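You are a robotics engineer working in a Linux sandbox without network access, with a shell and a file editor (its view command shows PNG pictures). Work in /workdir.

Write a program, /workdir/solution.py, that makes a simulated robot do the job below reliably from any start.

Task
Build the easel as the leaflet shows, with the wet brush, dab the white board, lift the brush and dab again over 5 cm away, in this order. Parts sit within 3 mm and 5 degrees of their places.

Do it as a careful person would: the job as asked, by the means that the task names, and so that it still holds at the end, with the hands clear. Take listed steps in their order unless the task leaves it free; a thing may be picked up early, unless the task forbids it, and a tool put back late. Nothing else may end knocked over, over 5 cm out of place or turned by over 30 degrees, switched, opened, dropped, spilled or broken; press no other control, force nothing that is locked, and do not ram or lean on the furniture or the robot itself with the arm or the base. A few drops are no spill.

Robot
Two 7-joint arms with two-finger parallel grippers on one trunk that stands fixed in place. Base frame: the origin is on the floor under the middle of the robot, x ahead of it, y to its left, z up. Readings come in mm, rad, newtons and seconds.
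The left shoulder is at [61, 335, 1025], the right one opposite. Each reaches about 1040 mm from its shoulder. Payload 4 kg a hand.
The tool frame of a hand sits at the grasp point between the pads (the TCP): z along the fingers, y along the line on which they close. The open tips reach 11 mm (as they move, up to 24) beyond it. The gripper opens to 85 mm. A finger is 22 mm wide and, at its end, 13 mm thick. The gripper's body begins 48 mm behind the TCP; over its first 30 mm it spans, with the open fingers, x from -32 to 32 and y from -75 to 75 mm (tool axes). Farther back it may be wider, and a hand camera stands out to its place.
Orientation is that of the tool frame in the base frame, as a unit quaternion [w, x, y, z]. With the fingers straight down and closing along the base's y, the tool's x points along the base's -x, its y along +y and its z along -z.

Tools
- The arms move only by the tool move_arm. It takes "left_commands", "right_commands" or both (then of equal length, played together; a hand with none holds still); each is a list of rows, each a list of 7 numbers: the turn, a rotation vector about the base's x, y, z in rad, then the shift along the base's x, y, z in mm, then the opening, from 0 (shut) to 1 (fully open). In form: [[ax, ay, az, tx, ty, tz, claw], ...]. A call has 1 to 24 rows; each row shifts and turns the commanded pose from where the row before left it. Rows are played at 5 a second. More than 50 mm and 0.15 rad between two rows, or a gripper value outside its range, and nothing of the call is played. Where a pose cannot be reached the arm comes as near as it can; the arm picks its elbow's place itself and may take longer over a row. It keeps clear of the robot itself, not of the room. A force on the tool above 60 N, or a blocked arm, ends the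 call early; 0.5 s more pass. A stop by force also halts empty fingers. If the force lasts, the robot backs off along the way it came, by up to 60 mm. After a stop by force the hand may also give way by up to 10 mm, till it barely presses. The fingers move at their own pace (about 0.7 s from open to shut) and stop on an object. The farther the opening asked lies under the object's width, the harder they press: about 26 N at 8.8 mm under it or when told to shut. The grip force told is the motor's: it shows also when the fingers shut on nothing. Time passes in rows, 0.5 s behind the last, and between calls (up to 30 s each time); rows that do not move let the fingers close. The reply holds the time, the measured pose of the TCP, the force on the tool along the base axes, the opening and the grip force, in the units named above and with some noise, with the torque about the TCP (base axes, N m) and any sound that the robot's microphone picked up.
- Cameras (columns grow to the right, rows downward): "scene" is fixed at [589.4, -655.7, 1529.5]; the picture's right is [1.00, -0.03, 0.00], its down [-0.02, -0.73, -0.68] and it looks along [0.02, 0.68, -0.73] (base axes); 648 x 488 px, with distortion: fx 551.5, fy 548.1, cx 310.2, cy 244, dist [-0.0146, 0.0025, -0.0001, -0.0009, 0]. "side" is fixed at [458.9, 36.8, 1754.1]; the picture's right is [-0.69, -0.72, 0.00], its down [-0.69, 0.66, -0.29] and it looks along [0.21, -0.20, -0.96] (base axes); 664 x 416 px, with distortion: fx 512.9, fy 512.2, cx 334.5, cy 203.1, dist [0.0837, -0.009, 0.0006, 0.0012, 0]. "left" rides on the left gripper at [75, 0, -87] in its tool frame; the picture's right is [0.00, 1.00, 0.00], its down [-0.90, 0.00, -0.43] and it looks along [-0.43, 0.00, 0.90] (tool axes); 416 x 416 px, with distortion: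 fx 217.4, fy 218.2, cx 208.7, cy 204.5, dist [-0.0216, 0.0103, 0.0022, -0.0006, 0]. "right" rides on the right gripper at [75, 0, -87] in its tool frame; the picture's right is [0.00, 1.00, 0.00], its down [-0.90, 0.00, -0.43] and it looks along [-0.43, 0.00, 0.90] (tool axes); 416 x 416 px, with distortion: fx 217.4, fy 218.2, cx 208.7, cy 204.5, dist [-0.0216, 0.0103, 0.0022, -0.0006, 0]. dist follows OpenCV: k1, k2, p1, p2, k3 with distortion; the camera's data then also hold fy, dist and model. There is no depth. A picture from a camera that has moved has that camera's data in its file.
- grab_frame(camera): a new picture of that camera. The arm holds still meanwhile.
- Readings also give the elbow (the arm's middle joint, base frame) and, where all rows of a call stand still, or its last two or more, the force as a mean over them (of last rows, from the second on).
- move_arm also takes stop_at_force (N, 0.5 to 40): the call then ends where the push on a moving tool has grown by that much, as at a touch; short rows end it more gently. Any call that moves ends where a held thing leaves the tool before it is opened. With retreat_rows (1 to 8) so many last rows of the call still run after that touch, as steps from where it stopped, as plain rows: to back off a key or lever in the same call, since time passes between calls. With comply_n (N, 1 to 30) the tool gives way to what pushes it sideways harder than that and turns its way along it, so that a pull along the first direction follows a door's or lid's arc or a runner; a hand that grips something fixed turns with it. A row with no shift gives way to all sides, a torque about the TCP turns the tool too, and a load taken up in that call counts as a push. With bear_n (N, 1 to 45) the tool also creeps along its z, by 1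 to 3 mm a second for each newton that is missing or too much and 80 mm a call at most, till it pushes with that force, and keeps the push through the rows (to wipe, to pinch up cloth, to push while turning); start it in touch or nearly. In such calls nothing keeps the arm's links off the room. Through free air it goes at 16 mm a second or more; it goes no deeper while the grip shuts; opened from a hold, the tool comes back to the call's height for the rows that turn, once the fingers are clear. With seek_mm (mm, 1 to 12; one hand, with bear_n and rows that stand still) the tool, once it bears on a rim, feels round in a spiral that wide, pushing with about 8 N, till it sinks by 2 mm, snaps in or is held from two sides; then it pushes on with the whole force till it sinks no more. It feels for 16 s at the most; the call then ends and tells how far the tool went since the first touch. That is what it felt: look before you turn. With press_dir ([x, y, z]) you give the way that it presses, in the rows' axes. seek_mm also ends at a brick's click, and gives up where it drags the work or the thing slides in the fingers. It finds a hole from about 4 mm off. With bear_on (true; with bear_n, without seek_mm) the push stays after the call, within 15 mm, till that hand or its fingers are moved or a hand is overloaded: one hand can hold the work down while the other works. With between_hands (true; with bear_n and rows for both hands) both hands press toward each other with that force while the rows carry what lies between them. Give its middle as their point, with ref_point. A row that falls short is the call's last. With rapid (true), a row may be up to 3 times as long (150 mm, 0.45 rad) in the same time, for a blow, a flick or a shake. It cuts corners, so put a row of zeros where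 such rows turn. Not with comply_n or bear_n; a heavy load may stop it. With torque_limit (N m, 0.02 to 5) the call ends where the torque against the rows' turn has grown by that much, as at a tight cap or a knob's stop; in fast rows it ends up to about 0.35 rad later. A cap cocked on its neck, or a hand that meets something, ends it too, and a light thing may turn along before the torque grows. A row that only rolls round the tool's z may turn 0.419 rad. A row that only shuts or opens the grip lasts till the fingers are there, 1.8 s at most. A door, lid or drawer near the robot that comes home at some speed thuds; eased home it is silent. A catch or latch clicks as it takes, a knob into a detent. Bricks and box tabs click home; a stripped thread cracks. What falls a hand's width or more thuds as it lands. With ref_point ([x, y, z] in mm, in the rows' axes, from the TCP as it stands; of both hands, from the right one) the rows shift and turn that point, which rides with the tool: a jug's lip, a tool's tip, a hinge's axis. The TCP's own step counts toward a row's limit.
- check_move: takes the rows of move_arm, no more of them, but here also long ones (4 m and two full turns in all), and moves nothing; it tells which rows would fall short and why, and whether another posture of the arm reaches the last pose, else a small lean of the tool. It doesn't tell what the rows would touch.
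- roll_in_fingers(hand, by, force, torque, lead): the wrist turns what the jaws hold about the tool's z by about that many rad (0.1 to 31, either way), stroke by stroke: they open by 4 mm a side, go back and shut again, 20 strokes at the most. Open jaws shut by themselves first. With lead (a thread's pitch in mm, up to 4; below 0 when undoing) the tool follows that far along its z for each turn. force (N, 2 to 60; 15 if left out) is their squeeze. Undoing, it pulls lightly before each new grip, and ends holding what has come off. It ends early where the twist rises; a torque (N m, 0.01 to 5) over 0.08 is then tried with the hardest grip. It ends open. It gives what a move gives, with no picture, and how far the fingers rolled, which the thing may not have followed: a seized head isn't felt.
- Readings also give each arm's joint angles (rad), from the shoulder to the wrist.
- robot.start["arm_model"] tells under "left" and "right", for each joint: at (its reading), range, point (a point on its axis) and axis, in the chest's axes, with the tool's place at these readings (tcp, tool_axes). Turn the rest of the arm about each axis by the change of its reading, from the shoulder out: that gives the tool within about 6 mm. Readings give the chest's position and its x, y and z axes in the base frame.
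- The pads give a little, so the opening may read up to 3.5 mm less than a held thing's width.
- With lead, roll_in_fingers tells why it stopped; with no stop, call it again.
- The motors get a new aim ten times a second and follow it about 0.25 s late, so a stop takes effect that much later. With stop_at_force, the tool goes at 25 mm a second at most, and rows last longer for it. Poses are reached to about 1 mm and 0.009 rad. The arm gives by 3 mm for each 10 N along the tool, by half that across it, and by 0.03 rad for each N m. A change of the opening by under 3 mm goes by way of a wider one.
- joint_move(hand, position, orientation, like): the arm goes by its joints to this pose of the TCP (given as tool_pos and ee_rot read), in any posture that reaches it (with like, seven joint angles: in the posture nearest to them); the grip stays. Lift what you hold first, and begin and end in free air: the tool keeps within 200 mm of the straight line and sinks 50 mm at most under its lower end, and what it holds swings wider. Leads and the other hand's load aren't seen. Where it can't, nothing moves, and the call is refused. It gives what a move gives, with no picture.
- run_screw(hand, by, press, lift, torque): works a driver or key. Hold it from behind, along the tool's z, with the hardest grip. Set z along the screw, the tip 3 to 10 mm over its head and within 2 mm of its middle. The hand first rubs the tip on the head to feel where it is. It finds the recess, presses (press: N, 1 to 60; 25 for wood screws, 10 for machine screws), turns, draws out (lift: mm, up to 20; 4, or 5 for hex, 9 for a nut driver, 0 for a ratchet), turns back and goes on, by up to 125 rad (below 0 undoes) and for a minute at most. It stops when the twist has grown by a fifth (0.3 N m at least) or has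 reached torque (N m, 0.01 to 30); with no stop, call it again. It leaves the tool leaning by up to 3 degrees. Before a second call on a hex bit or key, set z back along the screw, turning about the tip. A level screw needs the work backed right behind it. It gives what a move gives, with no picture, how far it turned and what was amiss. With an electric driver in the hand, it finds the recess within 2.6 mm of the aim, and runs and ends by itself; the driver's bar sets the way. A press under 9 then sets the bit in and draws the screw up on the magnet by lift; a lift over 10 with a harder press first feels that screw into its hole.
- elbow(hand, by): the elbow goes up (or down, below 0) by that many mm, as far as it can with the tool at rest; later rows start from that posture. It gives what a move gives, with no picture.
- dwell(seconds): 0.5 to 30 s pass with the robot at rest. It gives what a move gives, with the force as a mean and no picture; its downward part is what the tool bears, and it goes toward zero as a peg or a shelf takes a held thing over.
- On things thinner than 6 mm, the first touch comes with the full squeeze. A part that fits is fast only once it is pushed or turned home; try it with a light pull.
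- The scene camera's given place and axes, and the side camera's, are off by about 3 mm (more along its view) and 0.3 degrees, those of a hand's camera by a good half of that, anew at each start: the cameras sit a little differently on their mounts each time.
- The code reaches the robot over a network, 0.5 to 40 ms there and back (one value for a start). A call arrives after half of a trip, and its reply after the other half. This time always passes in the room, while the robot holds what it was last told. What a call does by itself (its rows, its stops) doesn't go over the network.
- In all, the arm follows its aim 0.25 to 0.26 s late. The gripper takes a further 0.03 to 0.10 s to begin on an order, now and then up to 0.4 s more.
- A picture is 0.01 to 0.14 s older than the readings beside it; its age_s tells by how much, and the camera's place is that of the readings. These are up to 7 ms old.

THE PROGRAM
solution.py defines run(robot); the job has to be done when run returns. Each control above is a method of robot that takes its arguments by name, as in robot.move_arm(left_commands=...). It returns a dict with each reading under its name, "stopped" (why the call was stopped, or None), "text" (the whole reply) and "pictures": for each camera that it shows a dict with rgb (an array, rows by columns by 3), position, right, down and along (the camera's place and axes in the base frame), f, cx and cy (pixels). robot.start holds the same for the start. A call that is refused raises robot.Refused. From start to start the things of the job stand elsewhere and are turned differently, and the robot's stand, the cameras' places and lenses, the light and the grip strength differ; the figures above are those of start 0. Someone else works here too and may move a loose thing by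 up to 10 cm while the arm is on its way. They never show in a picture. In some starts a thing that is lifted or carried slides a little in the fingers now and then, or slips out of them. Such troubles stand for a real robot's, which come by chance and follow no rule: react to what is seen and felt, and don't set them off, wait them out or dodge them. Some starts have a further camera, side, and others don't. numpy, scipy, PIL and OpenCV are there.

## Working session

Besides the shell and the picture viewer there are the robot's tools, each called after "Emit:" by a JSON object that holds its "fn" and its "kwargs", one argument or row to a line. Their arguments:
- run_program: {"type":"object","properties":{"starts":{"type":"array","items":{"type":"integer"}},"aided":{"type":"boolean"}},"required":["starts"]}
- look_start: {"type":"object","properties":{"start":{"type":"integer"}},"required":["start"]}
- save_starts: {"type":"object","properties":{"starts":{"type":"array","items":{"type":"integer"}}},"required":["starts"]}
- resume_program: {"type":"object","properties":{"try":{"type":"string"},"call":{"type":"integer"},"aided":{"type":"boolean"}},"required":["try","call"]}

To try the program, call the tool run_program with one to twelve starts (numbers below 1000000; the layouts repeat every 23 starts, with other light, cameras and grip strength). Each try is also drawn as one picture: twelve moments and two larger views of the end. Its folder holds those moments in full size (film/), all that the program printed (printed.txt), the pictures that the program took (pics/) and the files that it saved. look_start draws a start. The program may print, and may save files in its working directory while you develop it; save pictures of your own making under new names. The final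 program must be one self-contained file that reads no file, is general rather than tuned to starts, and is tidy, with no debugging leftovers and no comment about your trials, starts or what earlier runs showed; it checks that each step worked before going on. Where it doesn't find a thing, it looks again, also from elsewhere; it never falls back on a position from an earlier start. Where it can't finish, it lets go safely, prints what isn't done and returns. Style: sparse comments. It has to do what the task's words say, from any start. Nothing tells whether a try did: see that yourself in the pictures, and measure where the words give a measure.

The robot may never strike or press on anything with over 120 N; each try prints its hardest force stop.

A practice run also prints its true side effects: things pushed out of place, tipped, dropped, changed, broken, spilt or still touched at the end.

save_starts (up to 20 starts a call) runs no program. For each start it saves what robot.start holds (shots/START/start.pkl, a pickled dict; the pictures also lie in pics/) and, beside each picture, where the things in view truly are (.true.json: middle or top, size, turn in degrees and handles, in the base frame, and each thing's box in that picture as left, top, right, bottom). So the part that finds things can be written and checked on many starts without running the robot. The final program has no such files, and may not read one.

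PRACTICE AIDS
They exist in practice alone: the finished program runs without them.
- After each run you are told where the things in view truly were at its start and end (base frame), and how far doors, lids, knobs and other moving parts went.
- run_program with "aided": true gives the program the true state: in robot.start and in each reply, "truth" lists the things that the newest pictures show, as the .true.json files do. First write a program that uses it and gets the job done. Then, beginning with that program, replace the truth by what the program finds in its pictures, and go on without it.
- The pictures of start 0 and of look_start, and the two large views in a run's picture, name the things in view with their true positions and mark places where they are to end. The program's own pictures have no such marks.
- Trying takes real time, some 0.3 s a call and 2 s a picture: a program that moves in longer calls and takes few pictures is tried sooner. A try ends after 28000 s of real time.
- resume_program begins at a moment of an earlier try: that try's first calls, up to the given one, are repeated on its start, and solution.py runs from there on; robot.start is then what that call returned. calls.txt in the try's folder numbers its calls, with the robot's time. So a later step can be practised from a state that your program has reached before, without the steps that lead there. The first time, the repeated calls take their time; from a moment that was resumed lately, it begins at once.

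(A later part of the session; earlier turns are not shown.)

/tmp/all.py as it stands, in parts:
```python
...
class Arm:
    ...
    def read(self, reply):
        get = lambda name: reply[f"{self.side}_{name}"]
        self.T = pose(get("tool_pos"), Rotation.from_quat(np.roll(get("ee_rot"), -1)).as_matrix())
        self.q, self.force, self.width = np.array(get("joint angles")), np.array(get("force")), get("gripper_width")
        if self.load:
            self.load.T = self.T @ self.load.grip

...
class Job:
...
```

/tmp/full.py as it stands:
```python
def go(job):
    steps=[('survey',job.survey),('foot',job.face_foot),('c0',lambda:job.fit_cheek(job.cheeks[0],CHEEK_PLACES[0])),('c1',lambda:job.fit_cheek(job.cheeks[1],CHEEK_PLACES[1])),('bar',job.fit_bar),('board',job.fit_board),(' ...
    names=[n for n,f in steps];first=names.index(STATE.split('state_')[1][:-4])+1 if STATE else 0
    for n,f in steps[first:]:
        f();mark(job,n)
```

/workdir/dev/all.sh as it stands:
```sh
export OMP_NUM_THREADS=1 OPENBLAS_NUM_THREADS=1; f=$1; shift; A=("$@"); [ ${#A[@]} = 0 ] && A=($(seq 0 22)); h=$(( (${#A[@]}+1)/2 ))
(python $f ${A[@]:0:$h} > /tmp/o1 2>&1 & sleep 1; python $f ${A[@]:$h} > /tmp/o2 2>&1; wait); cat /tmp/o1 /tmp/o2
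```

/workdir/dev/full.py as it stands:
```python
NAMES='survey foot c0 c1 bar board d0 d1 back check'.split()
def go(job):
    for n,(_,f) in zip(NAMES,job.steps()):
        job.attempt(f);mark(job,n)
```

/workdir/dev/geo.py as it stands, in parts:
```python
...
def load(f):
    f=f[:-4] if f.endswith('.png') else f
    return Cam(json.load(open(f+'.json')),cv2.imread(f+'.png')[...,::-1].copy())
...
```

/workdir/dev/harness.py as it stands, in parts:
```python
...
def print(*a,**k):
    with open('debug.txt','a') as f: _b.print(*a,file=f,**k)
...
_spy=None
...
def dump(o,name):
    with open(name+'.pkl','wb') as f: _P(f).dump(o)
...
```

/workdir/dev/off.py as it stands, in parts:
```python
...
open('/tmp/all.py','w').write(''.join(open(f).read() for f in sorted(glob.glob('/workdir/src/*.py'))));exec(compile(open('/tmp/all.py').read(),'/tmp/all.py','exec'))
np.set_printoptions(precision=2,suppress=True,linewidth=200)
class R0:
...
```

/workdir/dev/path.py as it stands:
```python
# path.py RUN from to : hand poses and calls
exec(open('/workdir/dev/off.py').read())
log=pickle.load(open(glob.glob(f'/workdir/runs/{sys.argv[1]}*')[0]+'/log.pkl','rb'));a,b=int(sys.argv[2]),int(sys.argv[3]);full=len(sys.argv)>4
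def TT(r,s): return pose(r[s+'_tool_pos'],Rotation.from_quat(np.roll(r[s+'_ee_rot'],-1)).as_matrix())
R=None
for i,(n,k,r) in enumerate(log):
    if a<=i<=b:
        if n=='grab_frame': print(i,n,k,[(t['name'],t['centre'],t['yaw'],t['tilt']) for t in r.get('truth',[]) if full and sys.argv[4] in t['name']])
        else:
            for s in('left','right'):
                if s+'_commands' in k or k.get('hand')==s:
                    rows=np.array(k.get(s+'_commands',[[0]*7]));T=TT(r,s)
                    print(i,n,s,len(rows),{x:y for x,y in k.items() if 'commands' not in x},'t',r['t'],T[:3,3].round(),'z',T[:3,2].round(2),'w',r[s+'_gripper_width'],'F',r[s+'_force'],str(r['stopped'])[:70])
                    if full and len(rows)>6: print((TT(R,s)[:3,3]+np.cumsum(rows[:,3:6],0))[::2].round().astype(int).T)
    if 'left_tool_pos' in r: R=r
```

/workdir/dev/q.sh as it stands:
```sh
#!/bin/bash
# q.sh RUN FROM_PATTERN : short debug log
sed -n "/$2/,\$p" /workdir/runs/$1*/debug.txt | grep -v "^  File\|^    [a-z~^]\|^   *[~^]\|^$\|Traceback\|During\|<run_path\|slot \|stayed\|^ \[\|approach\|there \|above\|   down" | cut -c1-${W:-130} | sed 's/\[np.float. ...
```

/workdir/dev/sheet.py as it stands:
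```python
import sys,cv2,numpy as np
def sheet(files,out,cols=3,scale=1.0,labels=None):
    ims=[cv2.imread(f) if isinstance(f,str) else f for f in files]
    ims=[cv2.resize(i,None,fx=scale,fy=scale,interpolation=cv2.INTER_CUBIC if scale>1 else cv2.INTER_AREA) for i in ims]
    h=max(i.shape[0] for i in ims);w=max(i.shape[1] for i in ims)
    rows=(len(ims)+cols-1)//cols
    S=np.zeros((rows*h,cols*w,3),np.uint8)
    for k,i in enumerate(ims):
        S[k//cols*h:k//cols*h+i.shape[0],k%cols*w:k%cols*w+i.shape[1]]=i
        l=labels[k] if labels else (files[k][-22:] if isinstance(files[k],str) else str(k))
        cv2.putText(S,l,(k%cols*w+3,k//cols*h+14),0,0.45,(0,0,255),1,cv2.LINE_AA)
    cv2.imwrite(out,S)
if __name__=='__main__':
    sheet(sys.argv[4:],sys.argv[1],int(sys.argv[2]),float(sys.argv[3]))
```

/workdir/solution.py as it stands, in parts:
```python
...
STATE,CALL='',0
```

Emit:
{"fn": "run_program", "kwargs": {
  "starts": [23,24,27,29,32,33,34,35],
  "aided": true
}}

```text
start 23: the program ran to its end; ended at 804 s after 397 calls; force stops 0; side effects: none; picture: runs/040_start23/film.png
truly, at the start (base frame, mm): easel foot middle [686.0, -40.0, 752.0], turned -175.0 degrees; easel cheek middle [698.0, 171.0, 827.0], turned -60.0 degrees; easel cheek middle [719.0, 134.0, 827.0], turned -60.0 degrees; cross bar middle [739.0, 97.0, 764.0], turned 30.0 degrees; white board middle [841.0, -190.0, 848.0], turned -93.0 degrees; wet brush middle [548.0, -233.0, 768.0], turned -71.0 degrees; brush rest middle [548.0, -233.0, 755.0], turned -71.0 degrees; mini canvas middle [600.0, 385.0, 748.0], turned -85.0 degrees
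truly, at the end (base frame, mm): easel foot middle [578.0, -11.0, 752.0], turned -95.0 degrees; easel cheek middle [584.0, 34.0, 828.0], turned -95.0 degrees; easel cheek middle [575.0, -56.0, 828.0], turned -95.0 degrees; cross bar middle [608.0, -14.0, 824.0], turned 85.0 degrees; white board middle [577.0, -12.0, 888.0], turned -96.0 degrees; wet brush middle [546.0, -233.0, 768.0], turned -71.0 degrees; mini canvas middle [600.0, 385.0, 748.0], turned -85.0 degrees; grey joint bracket middle [575.0, -535.0, 756.0], turned -90.0 degrees; arm turntable middle [590.0, -645.0, 753.0], turned -90.0 degrees; grey joint bracket middle [575.0, -450.0, 756.0], turned -90.0 degrees; paint set middle [710.0, 375.0, 749.0], turned -94.0 degrees; blue servo middle [685.0, -555.0, 760.0], turned -90.0 degrees

start 24: the program ran to its end; ended at 670 s after 351 calls; force stops 0; side effects: none; picture: runs/040_start24/film.png
truly, at the start (base frame, mm): easel foot middle [656.0, 67.0, 752.0], turned -176.0 degrees; easel cheek middle [603.0, 329.0, 827.0], turned -75.0 degrees; easel cheek middle [613.0, 288.0, 827.0], turned -75.0 degrees; cross bar middle [623.0, 247.0, 764.0], turned 15.0 degrees; white board middle [839.0, -41.0, 848.0], turned -95.0 degrees; wet brush middle [577.0, -167.0, 768.0], turned -106.0 degrees; brush rest middle [577.0, -167.0, 755.0], turned -106.0 degrees; grey joint bracket middle [575.0, -350.0, 756.0], turned -90.0 degrees; mixing slab middle [695.0, -145.0, 746.0], turned -90.0 degrees; blue servo middle [685.0, -365.0, 760.0], turned -90.0 degrees; grey joint bracket middle [575.0, -435.0, 756.0], turned -90.0 degrees; long link middle [794.0, -365.0, 790.0], turned -90.0 degrees; blue servo middle [685.0, -455.0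, 760.0], turned -90.0 degrees; white board holder middle [839.0, -41.0, 765.0], turned -95.0 degrees; mini canvas middle [600.0, 485.0, 748.0], turned -85.0 degrees; long link middle [836.0, -365.0, 790.0], turned -90.0 degrees
truly, at the end (base frame, mm): easel foot middle [612.0, 71.0, 752.0], turned -107.0 degrees; easel cheek middle [627.0, 114.0, 828.0], turned -107.0 degrees; easel cheek middle [600.0, 28.0, 828.0], turned -107.0 degrees; cross bar middle [641.0, 63.0, 824.0], turned 73.0 degrees; white board middle [612.0, 74.0, 888.0], turned -107.0 degrees; wet brush middle [577.0, -167.0, 768.0], turned -106.0 degrees; grey joint bracket middle [575.0, -435.0, 756.0], turned -90.0 degrees; arm turntable middle [590.0, -545.0, 753.0], turned -90.0 degrees; grey joint bracket middle [575.0, -350.0, 756.0], turned -90.0 degrees; blue servo middle [685.0, -455.0, 760.0], turned -90.0 degrees; blue servo middle [705.0, -545.0, 760.0], turned -90.0 degrees; blue servo middle [685.0, -365.0, 760.0], turned -90.0 degrees; test stand middle [640.0, -766.0, 841.0], turned -90.0 degrees; short link middle [794.0, -430.0, 781.0], turned -90.0 degrees

start 27: the program ran to its end; ended at 785 s after 390 calls; force stops 0; side effects: none; picture: runs/040_start27/film.png
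truly, at the start (base frame, mm): easel foot middle [631.0, 27.0, 752.0], turned -159.0 degrees; easel cheek middle [707.0, 268.0, 827.0], turned -90.0 degrees; easel cheek middle [707.0, 226.0, 827.0], turned -90.0 degrees; cross bar middle [706.0, 184.0, 764.0], turned 0.0 degrees; white board middle [843.0, -146.0, 848.0], turned -98.0 degrees; wet brush middle [557.0, -222.0, 768.0], turned -110.0 degrees; brush rest middle [557.0, -222.0, 755.0], turned -110.0 degrees; grey joint bracket middle [575.0, -400.0, 756.0], turned -90.0 degrees; mixing slab middle [695.0, -195.0, 746.0], turned -90.0 degrees; mini canvas middle [600.0, 435.0, 748.0], turned -85.0 degrees; easel parts holder middle [706.0, 226.0, 749.0], turned -90.0 degrees; blue servo middle [685.0, -415.0, 760.0], turned -90.0 degrees; grey joint bracket middle [575.0, -485.0, 756.0], turned -90.0 degrees; paint set middle [710.0, 425.0, 749.0], turned -94.0 degrees; long link middle [794.0, -415.0, 790.0], turned -90.0 degrees; white board holder middle [843.0, -146.0, 765.0], turned -98.0 degrees
truly, at the end (base frame, mm): easel foot middle [595.0, 62.0, 752.0], turned -106.0 degrees; easel cheek middle [609.0, 105.0, 828.0], turned -106.0 degrees; easel cheek middle [585.0, 18.0, 828.0], turned -106.0 degrees; cross bar middle [624.0, 54.0, 824.0], turned 74.0 degrees; white board middle [595.0, 64.0, 888.0], turned -105.0 degrees; wet brush middle [556.0, -222.0, 768.0], turned -109.0 degrees; grey joint bracket middle [575.0, -485.0, 756.0], turned -90.0 degrees; grey joint bracket middle [575.0, -400.0, 756.0], turned -90.0 degrees; mini canvas middle [600.0, 435.0, 748.0], turned -85.0 degrees; arm turntable middle [590.0, -595.0, 753.0], turned -90.0 degrees; blue servo middle [685.0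, -505.0, 760.0], turned -90.0 degrees; blue servo middle [685.0, -415.0, 760.0], turned -90.0 degrees; blue servo middle [705.0, -595.0, 760.0], turned -90.0 degrees; paint set middle [710.0, 425.0, 749.0], turned -94.0 degrees; brush rest middle [558.0, -222.0, 755.0], turned -110.0 degrees; short link middle [794.0, -480.0, 781.0], turned -90.0 degrees

start 29: the program ran to its end; ended at 492 s after 259 calls; force stops 0; side effects: none; picture: runs/040_start29/film.png
truly, at the start (base frame, mm): easel foot middle [697.0, -3.0, 752.0], turned -90.0 degrees; easel cheek middle [717.0, 247.0, 827.0], turned -93.0 degrees; easel cheek middle [714.0, 205.0, 827.0], turned -93.0 degrees; cross bar middle [711.0, 163.0, 764.0], turned -3.0 degrees; white board middle [800.0, -193.0, 848.0], turned -85.0 degrees; wet brush middle [555.0, -226.0, 768.0], turned -115.0 degrees; mini canvas middle [600.0, 435.0, 748.0], turned -85.0 degrees; easel parts holder middle [713.0, 205.0, 749.0], turned -93.0 degrees; brush rest middle [555.0, -226.0, 755.0], turned -115.0 degrees; paint set middle [710.0, 425.0, 749.0], turned -94.0 degrees; mixing slab middle [695.0, -195.0, 746.0], turned -90.0 degrees
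truly, at the end (base frame, mm): easel foot middle [602.0, 27.0, 752.0], turned -99.0 degrees; easel cheek middle [610.0, 72.0, 828.0], turned -99.0 degrees; easel cheek middle [596.0, -18.0, 828.0], turned -99.0 degrees; cross bar middle [631.0, 22.0, 824.0], turned 81.0 degrees; white board middle [601.0, 28.0, 888.0], turned -99.0 degrees; wet brush middle [553.0, -229.0, 768.0], turned -115.0 degrees; grey joint bracket middle [575.0, -485.0, 756.0], turned -90.0 degrees; grey joint bracket middle [575.0, -400.0, 756.0], turned -90.0 degrees; mini canvas middle [600.0, 435.0, 748.0], turned -85.0 degrees; arm turntable middle [590.0, -595.0, 753.0], turned -90.0 degrees; blue servo middle [685.0, -505.0, 760.0], turned -90.0 degrees; blue servo middle [685.0, -415.0, 760.0], turned -90.0 degrees; blue servo middle [705.0, -595.0, 760.0], turned -90.0 degrees; paint set middle [710.0, 425.0, 749.0], turned -94.0 degrees; brush rest middle [555.0, -226.0, 755.0], turned -115.0 degrees; short link middle [794.0, -480.0, 781.0], turned -90.0 degrees

start 32: the program ran to its end; ended at 857 s after 386 calls; force stops 0; side effects: none; picture: runs/040_start32/film.png
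truly, at the start (base frame, mm): easel foot middle [689.0, -33.0, 752.0], turned 85.0 degrees; easel cheek middle [676.0, 214.0, 827.0], turned -97.0 degrees; easel cheek middle [670.0, 172.0, 827.0], turned -97.0 degrees; cross bar middle [664.0, 130.0, 764.0], turned -7.0 degrees; white board middle [854.0, -189.0, 848.0], turned -93.0 degrees; wet brush middle [620.0, -265.0, 768.0], turned -72.0 degrees; brush rest middle [621.0, -265.0, 755.0], turned -72.0 degrees; easel parts holder middle [669.0, 172.0, 749.0], turned -97.0 degrees; mini canvas middle [650.0, 385.0, 748.0], turned -85.0 degrees
truly, at the end (base frame, mm): easel foot middle [634.0, -30.0, 752.0], turned -97.0 degrees; easel cheek middle [640.0, 14.0, 828.0], turned -97.0 degrees; easel cheek middle [629.0, -75.0, 828.0], turned -97.0 degrees; cross bar middle [664.0, -34.0, 824.0], turned -97.0 degrees; white board middle [633.0, -28.0, 888.0], turned -97.0 degrees; wet brush middle [632.0, -33.0, 1098.0], turned 59.0 degrees; easel parts holder middle [669.0, 171.0, 749.0], turned -97.0 degrees; brush rest middle [621.0, -265.0, 755.0], turned -72.0 degrees; mixing slab middle [745.0, -245.0, 746.0], turned -90.0 degrees; white board holder middle [850.0, -192.0, 765.0], turned -112.0 degrees
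FAIL Trouble('the brush cannot be passed to the other hand') attempt>attempt>install>get>hand_over

start 33: the program ran to its end; ended at 602 s after 329 calls; force stops 0; side effects: none; picture: runs/040_start33/film.png
truly, at the start (base frame, mm): easel foot middle [654.0, 18.0, 752.0], turned 90.0 degrees; easel cheek middle [695.0, 248.0, 827.0], turned -106.0 degrees; easel cheek middle [683.0, 208.0, 827.0], turned -106.0 degrees; cross bar middle [670.0, 168.0, 764.0], turned -16.0 degrees; white board middle [806.0, -225.0, 848.0], turned -108.0 degrees; wet brush middle [560.0, -133.0, 768.0], turned -94.0 degrees; brush rest middle [560.0, -133.0, 755.0], turned -94.0 degrees; mixing slab middle [695.0, -195.0, 746.0], turned -90.0 degrees; easel parts holder middle [682.0, 208.0, 749.0], turned -106.0 degrees; grey joint bracket middle [575.0, -400.0, 756.0], turned -90.0 degrees; mini canvas middle [600.0, 435.0, 748.0], turned -85.0 degrees; white board holder middle [806.0, -225.0, 765.0], turned -108.0 degrees; blue servo middle [685.0, -415.0, 760.0], turned -90.0 degrees; paint set middle [710.0, 425.0, 749.0], turned -94.0 degrees; grey joint bracket middle [575.0, -485.0, 756.0], turned -90.0 degrees; long link middle [794.0, -415.0, 790.0], turned -90.0 degrees
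truly, at the end (base frame, mm): easel foot middle [571.0, 53.0, 752.0], turned -91.0 degrees; easel cheek middle [573.0, 98.0, 828.0], turned -92.0 degrees; easel cheek middle [571.0, 8.0, 828.0], turned -91.0 degrees; cross bar middle [601.0, 52.0, 824.0], turned -91.0 degrees; white board middle [570.0, 52.0, 888.0], turned -91.0 degrees; wet brush middle [561.0, -133.0, 768.0], turned -94.0 degrees; grey joint bracket middle [575.0, -485.0, 756.0], turned -90.0 degrees; grey joint bracket middle [575.0, -400.0, 756.0], turned -90.0 degrees; mini canvas middle [600.0, 435.0, 748.0], turned -85.0 degrees; arm turntable middle [590.0, -595.0, 753.0], turned -90.0 degrees; blue servo middle [685.0, -505.0, 760.0], turned -90.0 degrees; blue servo middle [685.0, -415.0, 760.0], turned -90.0 degrees; blue servo middle [705.0, -595.0, 760.0], turned -90.0 degrees; paint set middle [710.0, 425.0, 749.0], turned -94.0 degrees; short link middle [794.0, -480.0, 781.0], turned -90.0 degrees; long link middle [794.0, -415.0, 790.0], turned -90.0 degrees

start 34: the program ran to its end; ended at 669 s after 326 calls; force stops 0; side effects: none; picture: runs/040_start34/film.png
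truly, at the start (base frame, mm): easel foot middle [624.0, 18.0, 752.0], turned -60.0 degrees; easel cheek middle [647.0, 268.0, 827.0], turned -113.0 degrees; easel cheek middle [630.0, 229.0, 827.0], turned -113.0 degrees; cross bar middle [613.0, 191.0, 764.0], turned -23.0 degrees; white board middle [818.0, -227.0, 848.0], turned -112.0 degrees; wet brush middle [558.0, -230.0, 768.0], turned -61.0 degrees; brush rest middle [558.0, -230.0, 755.0], turned -61.0 degrees; mixing slab middle [695.0, -195.0, 746.0], turned -90.0 degrees; grey joint bracket middle [575.0, -400.0, 756.0], turned -90.0 degrees; blue servo middle [685.0, -415.0, 760.0], turned -90.0 degrees; white board holder middle [818.0, -227.0, 765.0], turned -112.0 degrees; mini canvas middle [600.0, 435.0, 748.0], turned -85.0 degrees; grey joint bracket middle [575.0, -485.0, 756.0], turned -90.0 degrees; long link middle [794.0, -415.0, 790.0], turned -90.0 degrees
truly, at the end (base frame, mm): easel foot middle [577.0, 17.0, 752.0], turned -99.0 degrees; easel cheek middle [586.0, 62.0, 828.0], turned -99.0 degrees; easel cheek middle [571.0, -28.0, 828.0], turned -99.0 degrees; cross bar middle [607.0, 12.0, 824.0], turned -99.0 degrees; white board middle [576.0, 18.0, 888.0], turned -99.0 degrees; wet brush middle [560.0, -230.0, 768.0], turned -63.0 degrees; grey joint bracket middle [575.0, -485.0, 756.0], turned -90.0 degrees; grey joint bracket middle [575.0, -400.0, 756.0], turned -90.0 degrees; arm turntable middle [590.0, -595.0, 753.0], turned -90.0 degrees; blue servo middle [685.0, -505.0, 760.0], turned -90.0 degrees; blue servo middle [685.0, -415.0, 760.0], turned -90.0 degrees; blue servo middle [705.0, -595.0, 760.0], turned -90.0 degrees; mini canvas middle [600.0, 435.0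, 748.0], turned -85.0 degrees; brush rest middle [560.0, -229.0, 755.0], turned -63.0 degrees; short link middle [794.0, -480.0, 781.0], turned -90.0 degrees; long link middle [794.0, -415.0, 790.0], turned -90.0 degrees

start 35: the program ran to its end; ended at 2503 s after 848 calls; force stops 0; side effects: easel board on the floor; picture: runs/040_start35/film.png
truly, at the start (base frame, mm): easel foot middle [694.0, 66.0, 752.0], turned 71.0 degrees; easel cheek middle [707.0, 313.0, 827.0], turned -73.0 degrees; easel cheek middle [719.0, 273.0, 827.0], turned -73.0 degrees; cross bar middle [730.0, 232.0, 764.0], turned 17.0 degrees; white board middle [893.0, -163.0, 848.0], turned -55.0 degrees; wet brush middle [620.0, -173.0, 768.0], turned -91.0 degrees; brush rest middle [620.0, -173.0, 755.0], turned -91.0 degrees; grey joint bracket middle [625.0, -350.0, 756.0], turned -90.0 degrees; mixing slab middle [745.0, -145.0, 746.0], turned -90.0 degrees; grey joint bracket middle [625.0, -435.0, 756.0], turned -90.0 degrees; blue servo middle [735.0, -365.0, 760.0], turned -90.0 degrees; blue servo middle [735.0, -455.0, 760.0], turned -90.0 degrees; long link middle [844.0, -365.0, 790.0], turned -90.0 degrees
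truly, at the end (base frame, mm): easel foot middle [619.0, 65.0, 752.0], turned -95.0 degrees; easel cheek middle [624.0, 110.0, 828.0], turned -95.0 degrees; easel cheek middle [616.0, 20.0, 828.0], turned -95.0 degrees; cross bar middle [649.0, 63.0, 824.0], turned 85.0 degrees; white board middle [292.0, 208.0, 2.0], turned -6.0 degrees; wet brush middle [562.0, -244.0, 995.0], turned -176.0 degrees; grey joint bracket middle [625.0, -350.0, 756.0], turned -90.0 degrees; brush rest middle [620.0, -173.0, 755.0], turned -91.0 degrees; grey joint bracket middle [625.0, -435.0, 756.0], turned -90.0 degrees; blue servo middle [735.0, -365.0, 760.0], turned -90.0 degrees; mixing slab middle [745.0, -145.0, 746.0], turned -90.0 degrees; blue servo middle [735.0, -455.0, 760.0], turned -90.0 degrees; long link middle [844.0, -365.0, 790.0], turned -90.0 degrees; arm turntable middle [640.0, -545.0, 753.0], turned -90.0 degrees; short link middle [844.0, -430.0, 781.0], turned -90.0 degrees; long link middle [886.0, -365.0, 790.0], turned -90.0 degrees
FAIL Trouble('the brush cannot be passed to the other hand') attempt>attempt>install>get>hand_over
```

```bash
cd /workdir; cat /tmp/plan.txt | cut -c1-150; python dev/ev.py 040; T=2 N=45 W=150 dev/q.sh 040_start32 "== board"
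```

```text
0 foot:6s/0 l c0:3s/52 l c1:27s/43 l bar:10s/41 r board:15s/48 d0:8s/36 d1:0s/20 r back:2s/39 check:2s/0 118 1095
1 foot:7s/0 l c0:31s/56 l c1:5s/44 l bar:13s/46 r board:90s/49 d0:5s/43 d1:0s/20 r back:10s/45 check:5s/0 118 1048
2 foot:31s/0 l c0:23s/58 l c1:3s/45 l bar:23s/50 r board:65s/46 d0:18s/49 d1:0s/20 r back:4s/45 check:3s/0 123 1208
3 foot:8s/0 l c0:30s/63 l c1:19s/46 l bar:5s/47 r board:30s/49 d0:15s/56 d1:0s/20 r back:4s/52 check:2s/0 116 1079
4 foot:11s/0 l c0:10s/53 l c1:7s/45 l bar:21s/46 r board:12s/49 d0:9s/43 d1:2s/20 r back:10s/51 check:6s/0 118 1095
5 foot:28s/0 l c0:13s/54 l c1:15s/44 l bar:26s/47 r board:29s/49 d0:15s/55 d1:1s/20 r back:3s/45 check:2s/0 120 1160
6 foot:9s/0 l c0:11s/53 l c1:22s/47 l bar:28s/48 l board:24s/50 d0:5s/44 d1:0s/20 r back:8s/50 check:2s/0 115 1004
7 foot:8s/0 l c0:8s/51 l c1:19s/52 l bar:13s/41 r board:57s/50 d0:7s/50 d1:1s/20 r back:7s/46 check:3s/0 118 1134
8 foot:6s/0 l c0:24s/54 l c1:8s/44 l bar:9s/48 r board:30s/50 d0:6s/49 d1:0s/20 r back:3s/48 check:3s/0 118 1134
9 foot:18s/0 l c0:15s/57 l c1:7s/45 l bar:6s/50 r board:27s/49 d0:7s/38 d1:0s/20 r back:3s/37 check:6s/0 137 1414
10 foot:20s/0 l c0:23s/55 l c1:13s/44 l bar:9s/47 r board:22s/47 d0:6s/49 d1:1s/21 r back:9s/44 check:3s/0 133 1343
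  JOINT MOVE
11 foot:10s/0 l c0:22s/61 l c1:24s/45 l bar:28s/46 r board:21s/47 d0:12s/32 d1:1s/20 r back:3s/34 check:2s/0 118 1077
12 foot:13s/0 l c0:20s/58 l c1:7s/45 l bar:7s/45 l board:15s/50 d0:8s/43 d1:0s/20 r back:7s/42 check:4s/0 136 1335
13 foot:9s/0 l c0:44s/55 l c1:32s/44 l bar:54s/50 l board:15s/50 d0:16s/44 d1:1s/20 r back:11s/45 check:9s/0 123 1096
14 foot:22s/0 l c0:45s/57 l c1:18s/47 l bar:5s/46 r board:49s/45 d0:7s/42 d1:1s/20 r back:4s/37 check:5s/0 128 1318
15 foot:24s/0 l c0:14s/51 l c1:11s/47 l bar:15s/47 r board:93s/50 d0:8s/43 d1:1s/20 r back:13s/46 check:5s/0 150 1580
16 foot:19s/0 l c0:38s/57 l c1:16s/45 l bar:19s/50 l board:32s/45 d0:9s/45 d1:1s/20 r back:4s/48 check:4s/0 116 1036
17 foot:20s/0 l c0:57s/58 l c1:6s/44 l bar:6s/45 l board:22s/49 d0:5s/45 d1:1s/20 r back:5s/45 check:1s/0 125 1070
18 foot:14s/0 l c0:42s/64 l c1:13s/44 l bar:9s/46 r board:12s/51 d0:14s/51 d1:0s/20 r back:3s/40 check:2s/0 122 1223
19 foot:9s/0 l c0:15s/53 l c1:2s/46 l bar:5s/47 r board:26s/49 d0:7s/40 d1:1s/20 r back:4s/38 check:2s/0 113 1093
20 foot:15s/0 l c0:25s/58 l c1:9s/45 l bar:9s/48 r board:23s/49 d0:11s/47 d1:0s/20 r back:3s/50 check:1s/0 136 1340
21 foot:8s/0 l c0:27s/62 l c1:17s/49 l bar:5s/45 l board:30s/47 d0:4s/48 d1:0s/20 r back:6s/43 check:4s/0 117 1071
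22 foot:14s/0 l c0:56s/60 l c1:17s/44 l bar:8s/45 r board:29s/51 d0:9s/39 d1:0s/20 r back:2s/41 check:1s/0 117 1103
040_start23
   [(397, 'check')]
   board@312 white board holder moved [ -2.   0.   0. -13.]
040_start24
   [(351, 'check')]
   board@248 white board holder moved [ -3.  -1.   0. -10.]
040_start27
   [(390, 'check')]
   survey@24 easel foot moved [-15.  12.   0.   0.]
   survey@25 easel foot moved [-38.  26.   0.   5.]
   c0@157 easel cheek slid [ 2.5 -0.   0.6]
   board@274 white board holder moved [  0.  -2.   0. -14.]
040_start29
   [(259, 'check')]
   c0@88 easel cheek slid [-2.8  0.2  3.5]
   c1@114 easel cheek slid [-61.6   0.1  58.7]
   c1@119 easel cheek slid [-7.2  0.2  8.9]
   bar@159 cross bar slid [ 0.1 -0.3  2.5]
   board@184 white board holder moved [-2.  0.  0.  7.]
   board@190 white board slid [2.6 0.4 3.4]
   d0@220 wet brush slid [-2.2 -0.3  1.1]
040_start32
   [(295, 'd1')]
   board@244 white board holder moved [ -5.  -3.   0. -19.]
040_start33
   [(329, 'check')]
   bar@224 cross bar slid [ 0.7 -0.2  2.5]
040_start34
   [(326, 'check')]
   c1@130 easel cheek slid [-1.3 -0.3  2.5]
   bar@159 LOST left stopped in row 4 (left hand): the held thing left the tool; the commanded pose is now the 
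   board@255 white board slid [5.6 1.1 2.6]
040_start35
   [(341, 'd1')]
   bar@205 LOST left stopped in row 8 (left hand): the held thing left the tool; the commanded pose is now the 
   board@298 white board slid [-3.1 -0.1  4.2]
   end@439 wet brush slid [-7.6  0.5  1.1]
   end@441 wet brush slid [-3.6  0.5 -0.2]
   end@533 wet brush slid [-0.3 -0.3 -2.6]
   end@611 wet brush slid [-5.1 -0.1 -2. ]
   end@656 wet brush slid [ 1.5  0.7 -2. ]
== board call 260 t 560 cpu 131 
   hold brush right 42 0.4 0.0 11 [-0.07  0.92 -0.7   1.4   0.88  1.17  1.03]
   width 11.0 [-0.2  0.1 -0.1]
   lifted None 11.0 [-0.3  0.3  0.5]
   load brush 0.77 [-0.59 -0.17  0.67 -0.21  0.11 -0.  ] [ 40.  45.  71. 101.  28.  34.   0.   0.]
   load brush 0.77 [ 0.54 -0.68  0.6  -0.06 -0.54 -0.  ] [82. 93. 59. 90.]
   dab None [ -0.4  -34.82  89.41] [ 0.  -0.1  0.4]
   paint 1.0 127 0.24 0.52
   mark [ -2.3  -34.63  90.37]
== d0 call 288 t 609 cpu 141 
   load brush 0.76 [-0.07 -0.31 -0.41 -0.07 -0.02 -0.  ] [81. 93. 59. 91.]
   dab None [-0.86 35.88 89.19] [-0.1  0.3  0.9]
   paint 1.0 204 0.23 0.74
   mark [-2.3  36.92 90.16]
== d1 call 295 t 616 cpu 142 
   load brush 0.69 [-0.17  1.78 -1.6   0.22  1.44 -0.  ] [ 28.  37.   0.   0.  72. 107.]
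   load brush 0.66 [ -0.08 -10.57 -42.96   0.   -31.2   -0.06] [13. 17.  0.  0. 27. 45.]
   seated [-30.74  -0.05  -0.05   0.47 -10.05 -44.52] [ 0.3 -1.   0.8]
   load brush 0.42 [ -0.08 -12.69 -22.64   0.29 -17.46   0.06] [ 0.  8.  0.  0.  2. 67.]
   load brush 0.41 [ -0.15 -30.09 -11.66   0.18 -28.73   0.18] [ 0.  0.  0.  0.  0. 35.]
   seated [-28.83  -0.08   0.25  -0.44 -30.86  -8.16] [-1.7  0.5  0.7]
   load brush 0.34 [ -0.59  -0.38  -1.26   0.06 -13.38   0.06] [0. 0. 0. 0. 0. 0.]
   load brush 0.39 [  0.23   8.74 -48.94   0.07 -13.56   0.07] [ 0.  0.  0.  0.  3. 27.]
   load brush 0.3 [ -0.52 -32.16 -20.68  -0.02 -26.14   0.18] [0. 0. 0. 0. 0. 0.]
   load brush 0.43 [ -0.13 -10.22  -4.61   0.1  -11.77   0.08] [0. 0. 0. 0. 1. 5.]
   load brush 0.51 [ 0.2  -2.18  1.16  0.1  -1.93  0.  ] [0. 0. 0. 0. 1. 7.]
Setback: the brush does not go into its place.
   load brush 0.5 [-0.43 -6.95 -1.54 -0.02 -7.9   0.07] [0. 0. 2. 8. 0. 0. 0. 0.]
   hand over 20.5 [[  0.99  -0.09   0.14 614.61]
   load brush 0.29 [  0.34 -33.59 -36.82   0.04 -33.18   0.29] [  6. 108.   0.  15.]
Setback: the brush cannot be passed to the other hand.
   load brush 0.45 [-0.  0.  0. -0.  0. -0.] [ 0.  0.  0.  9.  3. 24.  0. 10.]
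Setback: the brush cannot be passed to the other hand.
   load brush 0.45 [-0.  0.  0. -0.  0. -0.] [ 0.  0.  0.  9.  3. 25.  0. 10.]
Setback: the brush cannot be passed to the other hand.
   load brush 0.44 [-0.  0.  0. -0.  0. -0.] [ 0.  0.  0.  9.  3. 24.  0. 10.]
Setback: the brush cannot be passed to the other hand.
   load brush 0.44 [-0.  0.  0. -0.  0. -0.] [ 0.  0.  0.  9.  3. 24.  0. 10.]
Setback: the brush cannot be passed to the other hand.
== end call 386 t 778 cpu 335 
```

```bash
cd /workdir && T=2 N=70 W=150 dev/q.sh 040_start35 "== bar"
```

```text
== bar call 278 t 662 cpu 210 
   hold board left 57 1.3 0.0 4 [ 0.29  1.08 -0.02  0.94 -0.95  0.59  1.34]
   width 3.6 [-0.3 -0.1  0.2]
   lifted None 3.6 [ 0.1  0.2 -0.3]
   load board 0.67 [ 0.1   0.88  0.99  0.54  0.69 -0.08] [ 37.  43.  23.  55.  36.  56.  77. 104.]
   load board 0.58 [ 0.01  4.13 -5.58  0.01  3.13  0.06] [  8. 102.   3. 127.]
   load board 0.52 [ 0.16  0.34 -0.47 -0.06 -0.12 -0.16] [  4.  34.   3. 131.]
   seated [-0.44 -0.34 -0.12 -0.98 -0.15  0.56] [ 1.1 -0.2  0.5]
   verify board 0.59 [148. 250.] [ 0.02  0.45  0.19  0.53 -0.77  0.54]
== board call 308 t 734 cpu 239 
   hold brush right 42 0.5 0.0 11 [ 0.11  1.09 -0.82  1.08  0.93  1.46  0.65]
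   width 11.1 [ 0.1 -0.5  0.9]
   lifted None 11.1 [0.8 0.3 0.1]
   load brush 0.63 [ 0.38 -0.42 -0.17  0.27 -1.67  0.  ] [ 47.  47.  37. 101.  28.  32.   4.   4.]
   load brush 0.83 [-0.45 -0.43  1.01 -0.02  0.78  0.  ] [88. 92. 52. 76.]
   dab None [ -0.51 -35.7   90.84] [-1.  -0.5  0.7]
   paint 1.0 125 0.18 0.59
   mark [ -2.3  -34.18  90.68]
== d0 call 334 t 782 cpu 251 
   load brush 0.79 [-0.07 -0.41 -0.02 -0.   -0.34  0.  ] [82. 91. 48. 74.]
   dab None [-0.28 35.56 90.41] [ 0.1 -0.5 -0.2]
   paint 1.0 232 0.16 0.76
   mark [-2.3  37.27 90.78]
== d1 call 341 t 790 cpu 252 
   load brush 0.58 [ 0.35  0.7  -6.45  0.12 -4.9   0.04] [ 14. 101.   4.  12.  74. 116.]
   load brush 0.63 [  0.   -11.6  -33.45   0.06 -24.96   0.11] [ 0.  8.  4.  4. 37. 52.]
   seated [-25.07  -0.24   0.01   0.2  -11.28 -35.92] [ 0.9 -0.7  1.3]
   load brush 0.39 [-0.29 -4.28 -8.74 -0.2  -8.14  0.07] [ 0. 18.  1.  7.  8. 77.]
   load brush 0.64 [  0.09 -11.04 -17.68   0.14 -36.09   0.2 ] [ 0.  0.  3.  4. 35. 56.]
   seated [-36.21   0.02   0.19   0.31 -10.84 -15.51] [-0.6 -2.3  0.3]
   load brush 0.63 [ -0.06  -9.1  -11.5   -0.06 -27.07   0.07] [ 0.  0.  0. 11. 57. 80.]
   load brush 0.6 [-0.07 -0.48  0.79 -0.02 -0.59  0.  ] [ 0.  0.  0.  2.  5. 62.]
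   load brush 0.51 [ 0.23  0.21  0.31  0.02 -2.91  0.  ] [ 0.  0.  0.  0.  5. 55.]
   load brush 0.41 [-0.26  0.92 -2.96 -0.02 -0.53  0.03] [ 0.  0.  0.  0.  4. 50.]
   load brush 0.37 [-0.38 10.91  2.78 -0.05 15.98 -0.06] [ 0.  0.  2. 10.  6. 42.]
Setback: the brush does not go into its place.
   load brush 0.36 [ 0. -0.  0. -0.  0.  0.] [ 0.  0.  8. 32.  0.  0.  1.  4.]
   hand over 20.5 [[  0.19   0.82  -0.54 614.38]
   load brush 0.44 [-0.79 -5.18 -3.45 -0.08 -7.84  0.02] [ 11. 143.   1.  64.]
   load brush 0.45 [-0.08  6.87  3.52  0.03 11.4  -0.03] [  7. 119.   0.  63.]
   hand over 20.95 [[  0.99   0.14   0.05 714.23]
   load brush 0.31 [ 0.03  0.19  0.52  0.2  -0.84  0.  ] [  9. 140.   2.  34.]
   load brush 0.31 [-0.04  2.96  0.44  0.05  0.22 -0.  ] [  8. 138.   1.  37.]
   width 0.0 [-0.2  2.2 -0.2]
   hand over 21.5 [[  0.19   0.82  -0.53 613.93]
   load brush 0.37 [ 0.16  8.09 13.56 -0.29  2.01  0.01] [21. 93.  2. 68.]
   load brush 0.51 [ 0.09  7.18  2.89 -0.07 -1.42  0.  ] [ 9. 99.  3. 87.]
   width 0.0 [0.2 0.2 0.4]
   hand over 21.5 [[  0.19   0.82  -0.53 613.68]
   load brush 0.51 [ 0.12  5.43  6.57 -0.11  1.15 -0.01] [ 16. 145.   1.  65.]
   load brush 0.53 [ 0.07 -4.05  0.05 -0.05 -0.47  0.  ] [ 13. 140.   1.  66.]
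   width 0.2 [-0.3  0.  -0.3]
   hand over 21.95 [[  0.19   0.83  -0.53 613.98]
   hand over 21.95 [[  0.99   0.14   0.05 713.75]
   load brush 0.35 [ 0.03  4.9   3.68  0.13 -2.69  0.  ] [  6. 146.   1.  67.]
   load brush 0.35 [-0.07  7.91 -1.44  0.07  2.29 -0.01] [  5. 146.   2.  72.]
   width 0.0 [-0.5 -0.1 -0.6]
Setback: the brush cannot be passed to the other hand.
   load brush 0.25 [ 0. -0.  0. -0.  0.  0.] [  0.   0.   2.  67.   1.  86.  21. 146.]
   hand over 0.38099564741156855 [[  0.11   0.04  -0.99 714.25]
   load brush 0.44 [ 0.15  4.85  2.24  0.04  1.26 -0.02] [  5. 151.   0. 142.]
   load brush 0.36 [ 0.07  0.35 -1.13  0.06  0.55 -0.  ] [  3. 146.   0. 145.]
   hand over 1.3830740500320595 [[  0.19   0.83  -0.53 614.49]
   load brush 0.49 [-0.53 -1.81 -0.13  0.1   2.24 -0.01] [ 20. 105.   4.  65.]
   load brush 0.46 [ 0.2  -2.88 -0.42 -0.01 -0.55  0.  ] [ 24. 103.   0.  63.]
   width 0.1 [-0.3  0.3 -0.2]
   hand over 1.8189360069538705 [[  0.19   0.83  -0.53 613.92]
   load brush 0.51 [ 0.01 -0.42  1.67  0.01 -1.63 -0.  ] [ 11. 144.   4.  64.]
   load brush 0.47 [-0.   -3.93 -0.19 -0.1  -0.5   0.  ] [  6. 144.   4.  65.]
   width 0.0 [ 0.4  3.9 -0.7]
```

```bash
cd /workdir && cat >> dev/harness.py <<'EOF'
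_snaps=[]
_check_load=Job.check_load
def _snap_load(s,arm,views,*a,**k):
    w=s.world;all_=[s.foot,s.tray,*s.cheeks,s.bar,s.block,s.board,s.rest,s.brush]
    rec=dict(n=_spy.n,side=arm.side,thing=all_.index(arm.load),T=[t.T for t in all_],grip=arm.load.grip,views=[(v.i,v.name) for v in views],args=a,
             cams={n:(c.error,c.table_colour) for n,c in w.cameras.items()},table=w.table,edge=w.edge,lost=[t.lost for t in all_])
    r=_check_load(s,arm,views,*a,**k);rec['out']=arm.load.T;_snaps.append(rec);_pk.dump(_snaps,open('snaps.pkl','wb'));return r
Job.check_load=_snap_load
EOF
cat > dev/replay.py <<'EOF'
# replay logged runs through the current src (must be the same code), to write snaps.pkl
import sys,os,glob,pickle,shutil
for run in sys.argv[1:]:
    d=glob.glob(f'/workdir/runs/{run}*')[0];log=pickle.load(open(d+'/log.pkl','rb'))
    tmp='/tmp/rp_'+os.path.basename(d);shutil.rmtree(tmp,True);os.makedirs(tmp);os.chdir(tmp)
    class Stop(BaseException): pass
    class R:
        start=log[0][2];Refused=ValueError;i=0
        def __getattr__(s,n):
            def f(**k):
                s.i+=1
                if s.i>=len(log) or log[s.i][0]!=n: print(run,'diverged at',s.i,'of',len(log));raise Stop
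                return log[s.i][2]
            return f
    g={'__name__':'sol'}
    exec(''.join(open(f).read() for f in sorted(glob.glob('/workdir/src/*.py'))+['/workdir/dev/harness.py','/workdir/dev/full.py'])+"\nSTATE,CALL='',0\nmark=lambda *a:None",g)
    r=R()
    try: g['run'](r)
    except Stop: pass
    print(run,r.i,len(log),len(g['_snaps']),flush=True);shutil.copy('snaps.pkl',d);shutil.rmtree(tmp,True)
EOF
du -sh runs/040_start35/log.pkl; df -h /workdir | tail -1; (bash dev/all.sh dev/replay.py 040_start32 040_start29 040_start23 040_start24 040_start35 040_start34 040_start33 040_start27 > /tmp/replay.txt 2>&1 &); python dev/path.py 040_start35 342 848 "white board" 2>&1 | awk 'NR%12==1' | head -30 | cut -c1-170
```

```text
183M	runs/040_start35/log.pkl
/dev/vda        252G  5.5G   76G   7% /
342 move_arm right 24 {} t 800.3 [ 619. -167.  894.] z [-0.   -0.28 -0.96] w 11.1 F [0.1, 0.7, 0.4] None
 [ 791  787  784  780  777]]
354 grab_frame {'camera': 'scene'} [('white board', [622.0, 94.0, 888.0], -92.0, 73), ('white board holder', [892.0, -163.0, 765.0], -55.0, 0)]
360 grab_frame {'camera': 'side'} [('white board', [648.0, 100.0, 895.0], -92.0, 63), ('white board holder', [892.0, -163.0, 765.0], -55.0, 0)]
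366 grab_frame {'camera': 'right'} [('white board', [647.0, 116.0, 894.0], -90.0, 64), ('white board holder', [892.0, -163.0, 765.0], -55.0, 0)]
 [-143 -138 -132 -127 -121 -116 -113]
 [ 854  851  848  844  841  838  834  831  828  824  821  818]]
 [ 860  852  844  836  828  820  812]]
387 grab_frame {'camera': 'right'} [('white board', [651.0, 128.0, 893.0], -80.0, 62), ('white board holder', [892.0, -163.0, 765.0], -55.0, 0)]
 [-142 -135 -128 -121 -114 -110]
 [ 870  867  863  860  857  853  850  847  843  840  837  833]]
402 grab_frame {'camera': 'scene'} [('white board', [643.0, 116.0, 892.0], -73.0, 67), ('white board holder', [892.0, -163.0, 765.0], -55.0, 0)]
408 move_arm right 24 {} t 951.2 [535. 234. 925.] z [ 0.64  0.74 -0.21] w 11.1 F [-1.1, -0.3, -0.2] None
 [878 876 874 873 871 868 865 860]]
 [872 888 905 920 932 941 947 951 954 955 956 957]]
 [1093 1141 1186 1147 1107 1067 1027  987  947]]
432 move_arm left 2 {} t 1037.4 [719. -27. 908.] z [-0.09 -0.75 -0.65] w 30.0 F [0.7, -0.3, -0.6] None
 [ -70  -41  -13   15   44   72   69   23  -31  -92 -151 -215]
 [ 579  540  500  461  421  381  342  302  282]
453 move_arm left 17 {} t 1112.4 [ 361.  600. 1061.] z [-0.  0. -1.] w 30.0 F [0.0, 0.5, -0.6] None
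 [906 901 896 889 880 870 858 850]]
[[587 577 565 552 539 526 513 499 487 474 463 451]
471 move_arm right 20 {} t 1192.8 [ 705. -112.  939.] z [ 0.15  0.93 -0.33] w 10.4 F [0.7, 0.7, -0.5] None
477 grab_frame {'camera': 'left'} [('white board', [292.0, 208.0, 2.0], -6.0, 0), ('white board holder', [892.0, -163.0, 765.0], -55.0, 0)]
486 grab_frame {'camera': 'left'} [('white board', [292.0, 208.0, 2.0], -6.0, 0), ('white board holder', [892.0, -163.0, 765.0], -55.0, 0)]
 [ 569  506  444  382  319  257  194  132   70    7  -55  -86]
 [-71 -70 -70 -69 -11  47 109 170 231 292 353 408]
 [ 211  237  228  194  154  154  154  154  155  156  157]
513 move_arm left 2 {'stop_at_force': 10} t 1319.5 [557. 222. 871.] z [ 0.75 -0.66  0.01] w 30.0 F [-6.6, 8.4, -1.1] None
522 move_arm right 2 {} t 1346.8 [519. 165. 893.] z [ 0.74  0.6  -0.29] w 10.1 F [-0.7, -0.3, 0.1] None
```

```bash
cd /workdir && sed -i 's/^np.set_printoptions(precision=2,suppress=True,linewidth=200)/np.set_printoptions(precision=2,suppress=True,linewidth=200)/' dev/off.py; cat dev/path.py; python dev/path.py 040_start35 338 361 "white board" 2>&1 | grep -v '^ *\[' | cut -c1-150
```

```text
# path.py RUN from to : hand poses and calls
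exec(open('/workdir/dev/off.py').read())
log=pickle.load(open(glob.glob(f'/workdir/runs/{sys.argv[1]}*')[0]+'/log.pkl','rb'));a,b=int(sys.argv[2]),int(sys.argv[3]);full=len(sys.argv)>4
def TT(r,s): return pose(r[s+'_tool_pos'],Rotation.from_quat(np.roll(r[s+'_ee_rot'],-1)).as_matrix())
R=None
for i,(n,k,r) in enumerate(log):
    if a<=i<=b:
        if n=='grab_frame': print(i,n,k,[(t['name'],t['centre'],t['yaw'],t['tilt']) for t in r.get('truth',[]) if full and sys.argv[4] in t['name']])
        else:
            for s in('left','right'):
                if s+'_commands' in k or k.get('hand')==s:
                    rows=np.array(k.get(s+'_commands',[[0]*7]));T=TT(r,s)
                    print(i,n,s,len(rows),{x:y for x,y in k.items() if 'commands' not in x},'t',r['t'],T[:3,3].round(),'z',T[:3,2].round(2),'w',r[s+'_gripper_width'],'F',r[s+'_force'],str(r['stopped'])[:70])
                    if full and len(rows)>6: print((TT(R,s)[:3,3]+np.cumsum(rows[:,3:6],0))[::2].round().astype(int).T)
    if 'left_tool_pos' in r: R=r
338 move_arm right 3 {} t 785.8 [514. 109. 901.] z [ 0.11 -0.01 -0.99] w 11.1 F [-0.5, 0.3, -0.1] None
339 move_arm right 9 {'stop_at_force': 2} t 788.1 [522. 108. 899.] z [ 0.11 -0.   -0.99] w 11.1 F [0.1, -0.5, -0.2] None
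340 move_arm right 4 {} t 789.5 [481. 112. 910.] z [ 0.1  -0.02 -0.99] w 11.1 F [0.3, -0.1, -0.4] None
341 grab_frame {'camera': 'left'} [('white board', [618.0, 64.0, 888.0], -95.0, 75)]
342 move_arm right 24 {} t 800.3 [ 619. -167.  894.] z [-0.   -0.28 -0.96] w 11.1 F [0.1, 0.7, 0.4] None
343 move_arm right 5 {} t 801.8 [ 620. -166.  814.] z [-0.   -0.28 -0.96] w 11.1 F [0.1, -0.3, 0.4] None
344 grab_frame {'camera': 'scene'} [('white board', [618.0, 64.0, 888.0], -95.0, 75), ('white board holder', [892.0, -163.0, 765.0], -55.0, 0)]
345 grab_frame {'camera': 'side'} [('white board', [618.0, 64.0, 888.0], -95.0, 75), ('white board holder', [892.0, -163.0, 765.0], -55.0, 0)]
346 grab_frame {'camera': 'right'} [('white board', [618.0, 64.0, 888.0], -95.0, 75), ('white board holder', [892.0, -163.0, 765.0], -55.0, 0)]
347 move_arm right 6 {'stop_at_force': 5} t 813.2 [ 620. -165.  793.] z [-0.01 -0.36 -0.93] w 11.1 F [-0.1, 0.1, -0.8] None
348 move_arm right 10 {'stop_at_force': 3} t 815.7 [ 620. -164.  777.] z [-0.02 -0.36 -0.93] w 11.1 F [0.9, -0.7, 1.3] None
349 grab_frame {'camera': 'scene'} [('white board', [618.0, 64.0, 888.0], -95.0, 75), ('white board holder', [892.0, -163.0, 765.0], -55.0, 0)]
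350 grab_frame {'camera': 'side'} [('white board', [618.0, 64.0, 888.0], -95.0, 75), ('white board holder', [892.0, -163.0, 765.0], -55.0, 0)]
351 grab_frame {'camera': 'right'} [('white board', [618.0, 64.0, 888.0], -95.0, 75), ('white board holder', [892.0, -163.0, 765.0], -55.0, 0)]
352 move_arm right 14 {'comply_n': 1.5} t 825.1 [ 620. -164.  826.] z [-0.02 -0.36 -0.93] w 11.1 F [-0.1, -0.1, -0.3] None
353 move_arm right 7 {'stop_at_force': 10} t 827.2 [ 621. -156.  855.] z [-0.01 -0.72 -0.69] w 11.1 F [0.0, -0.8, 0.7] None
354 grab_frame {'camera': 'scene'} [('white board', [622.0, 94.0, 888.0], -92.0, 73), ('white board holder', [892.0, -163.0, 765.0], -55.0, 0)]
355 grab_frame {'camera': 'side'} [('white board', [623.0, 94.0, 888.0], -92.0, 73), ('white board holder', [892.0, -163.0, 765.0], -55.0, 0)]
356 grab_frame {'camera': 'right'} [('white board', [623.0, 95.0, 888.0], -92.0, 73), ('white board holder', [892.0, -163.0, 765.0], -55.0, 0)]
357 move_arm right 7 {'stop_at_force': 5} t 839.3 [ 619. -153.  824.] z [-0.03 -0.81 -0.59] w 11.1 F [-0.5, -0.9, 0.8] None
358 move_arm right 7 {'stop_at_force': 3} t 840.9 [ 620. -153.  818.] z [-0.02 -0.81 -0.59] w 11.1 F [-0.6, -2.3, 0.3] stopped in row 5 (right hand): 
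359 grab_frame {'camera': 'scene'} [('white board', [648.0, 100.0, 895.0], -92.0, 63), ('white board holder', [892.0, -163.0, 765.0], -55.0, 0)]
360 grab_frame {'camera': 'side'} [('white board', [648.0, 100.0, 895.0], -92.0, 63), ('white board holder', [892.0, -163.0, 765.0], -55.0, 0)]
361 grab_frame {'camera': 'right'} [('white board', [648.0, 100.0, 895.0], -92.0, 63), ('white board holder', [892.0, -163.0, 765.0], -55.0, 0)]
```

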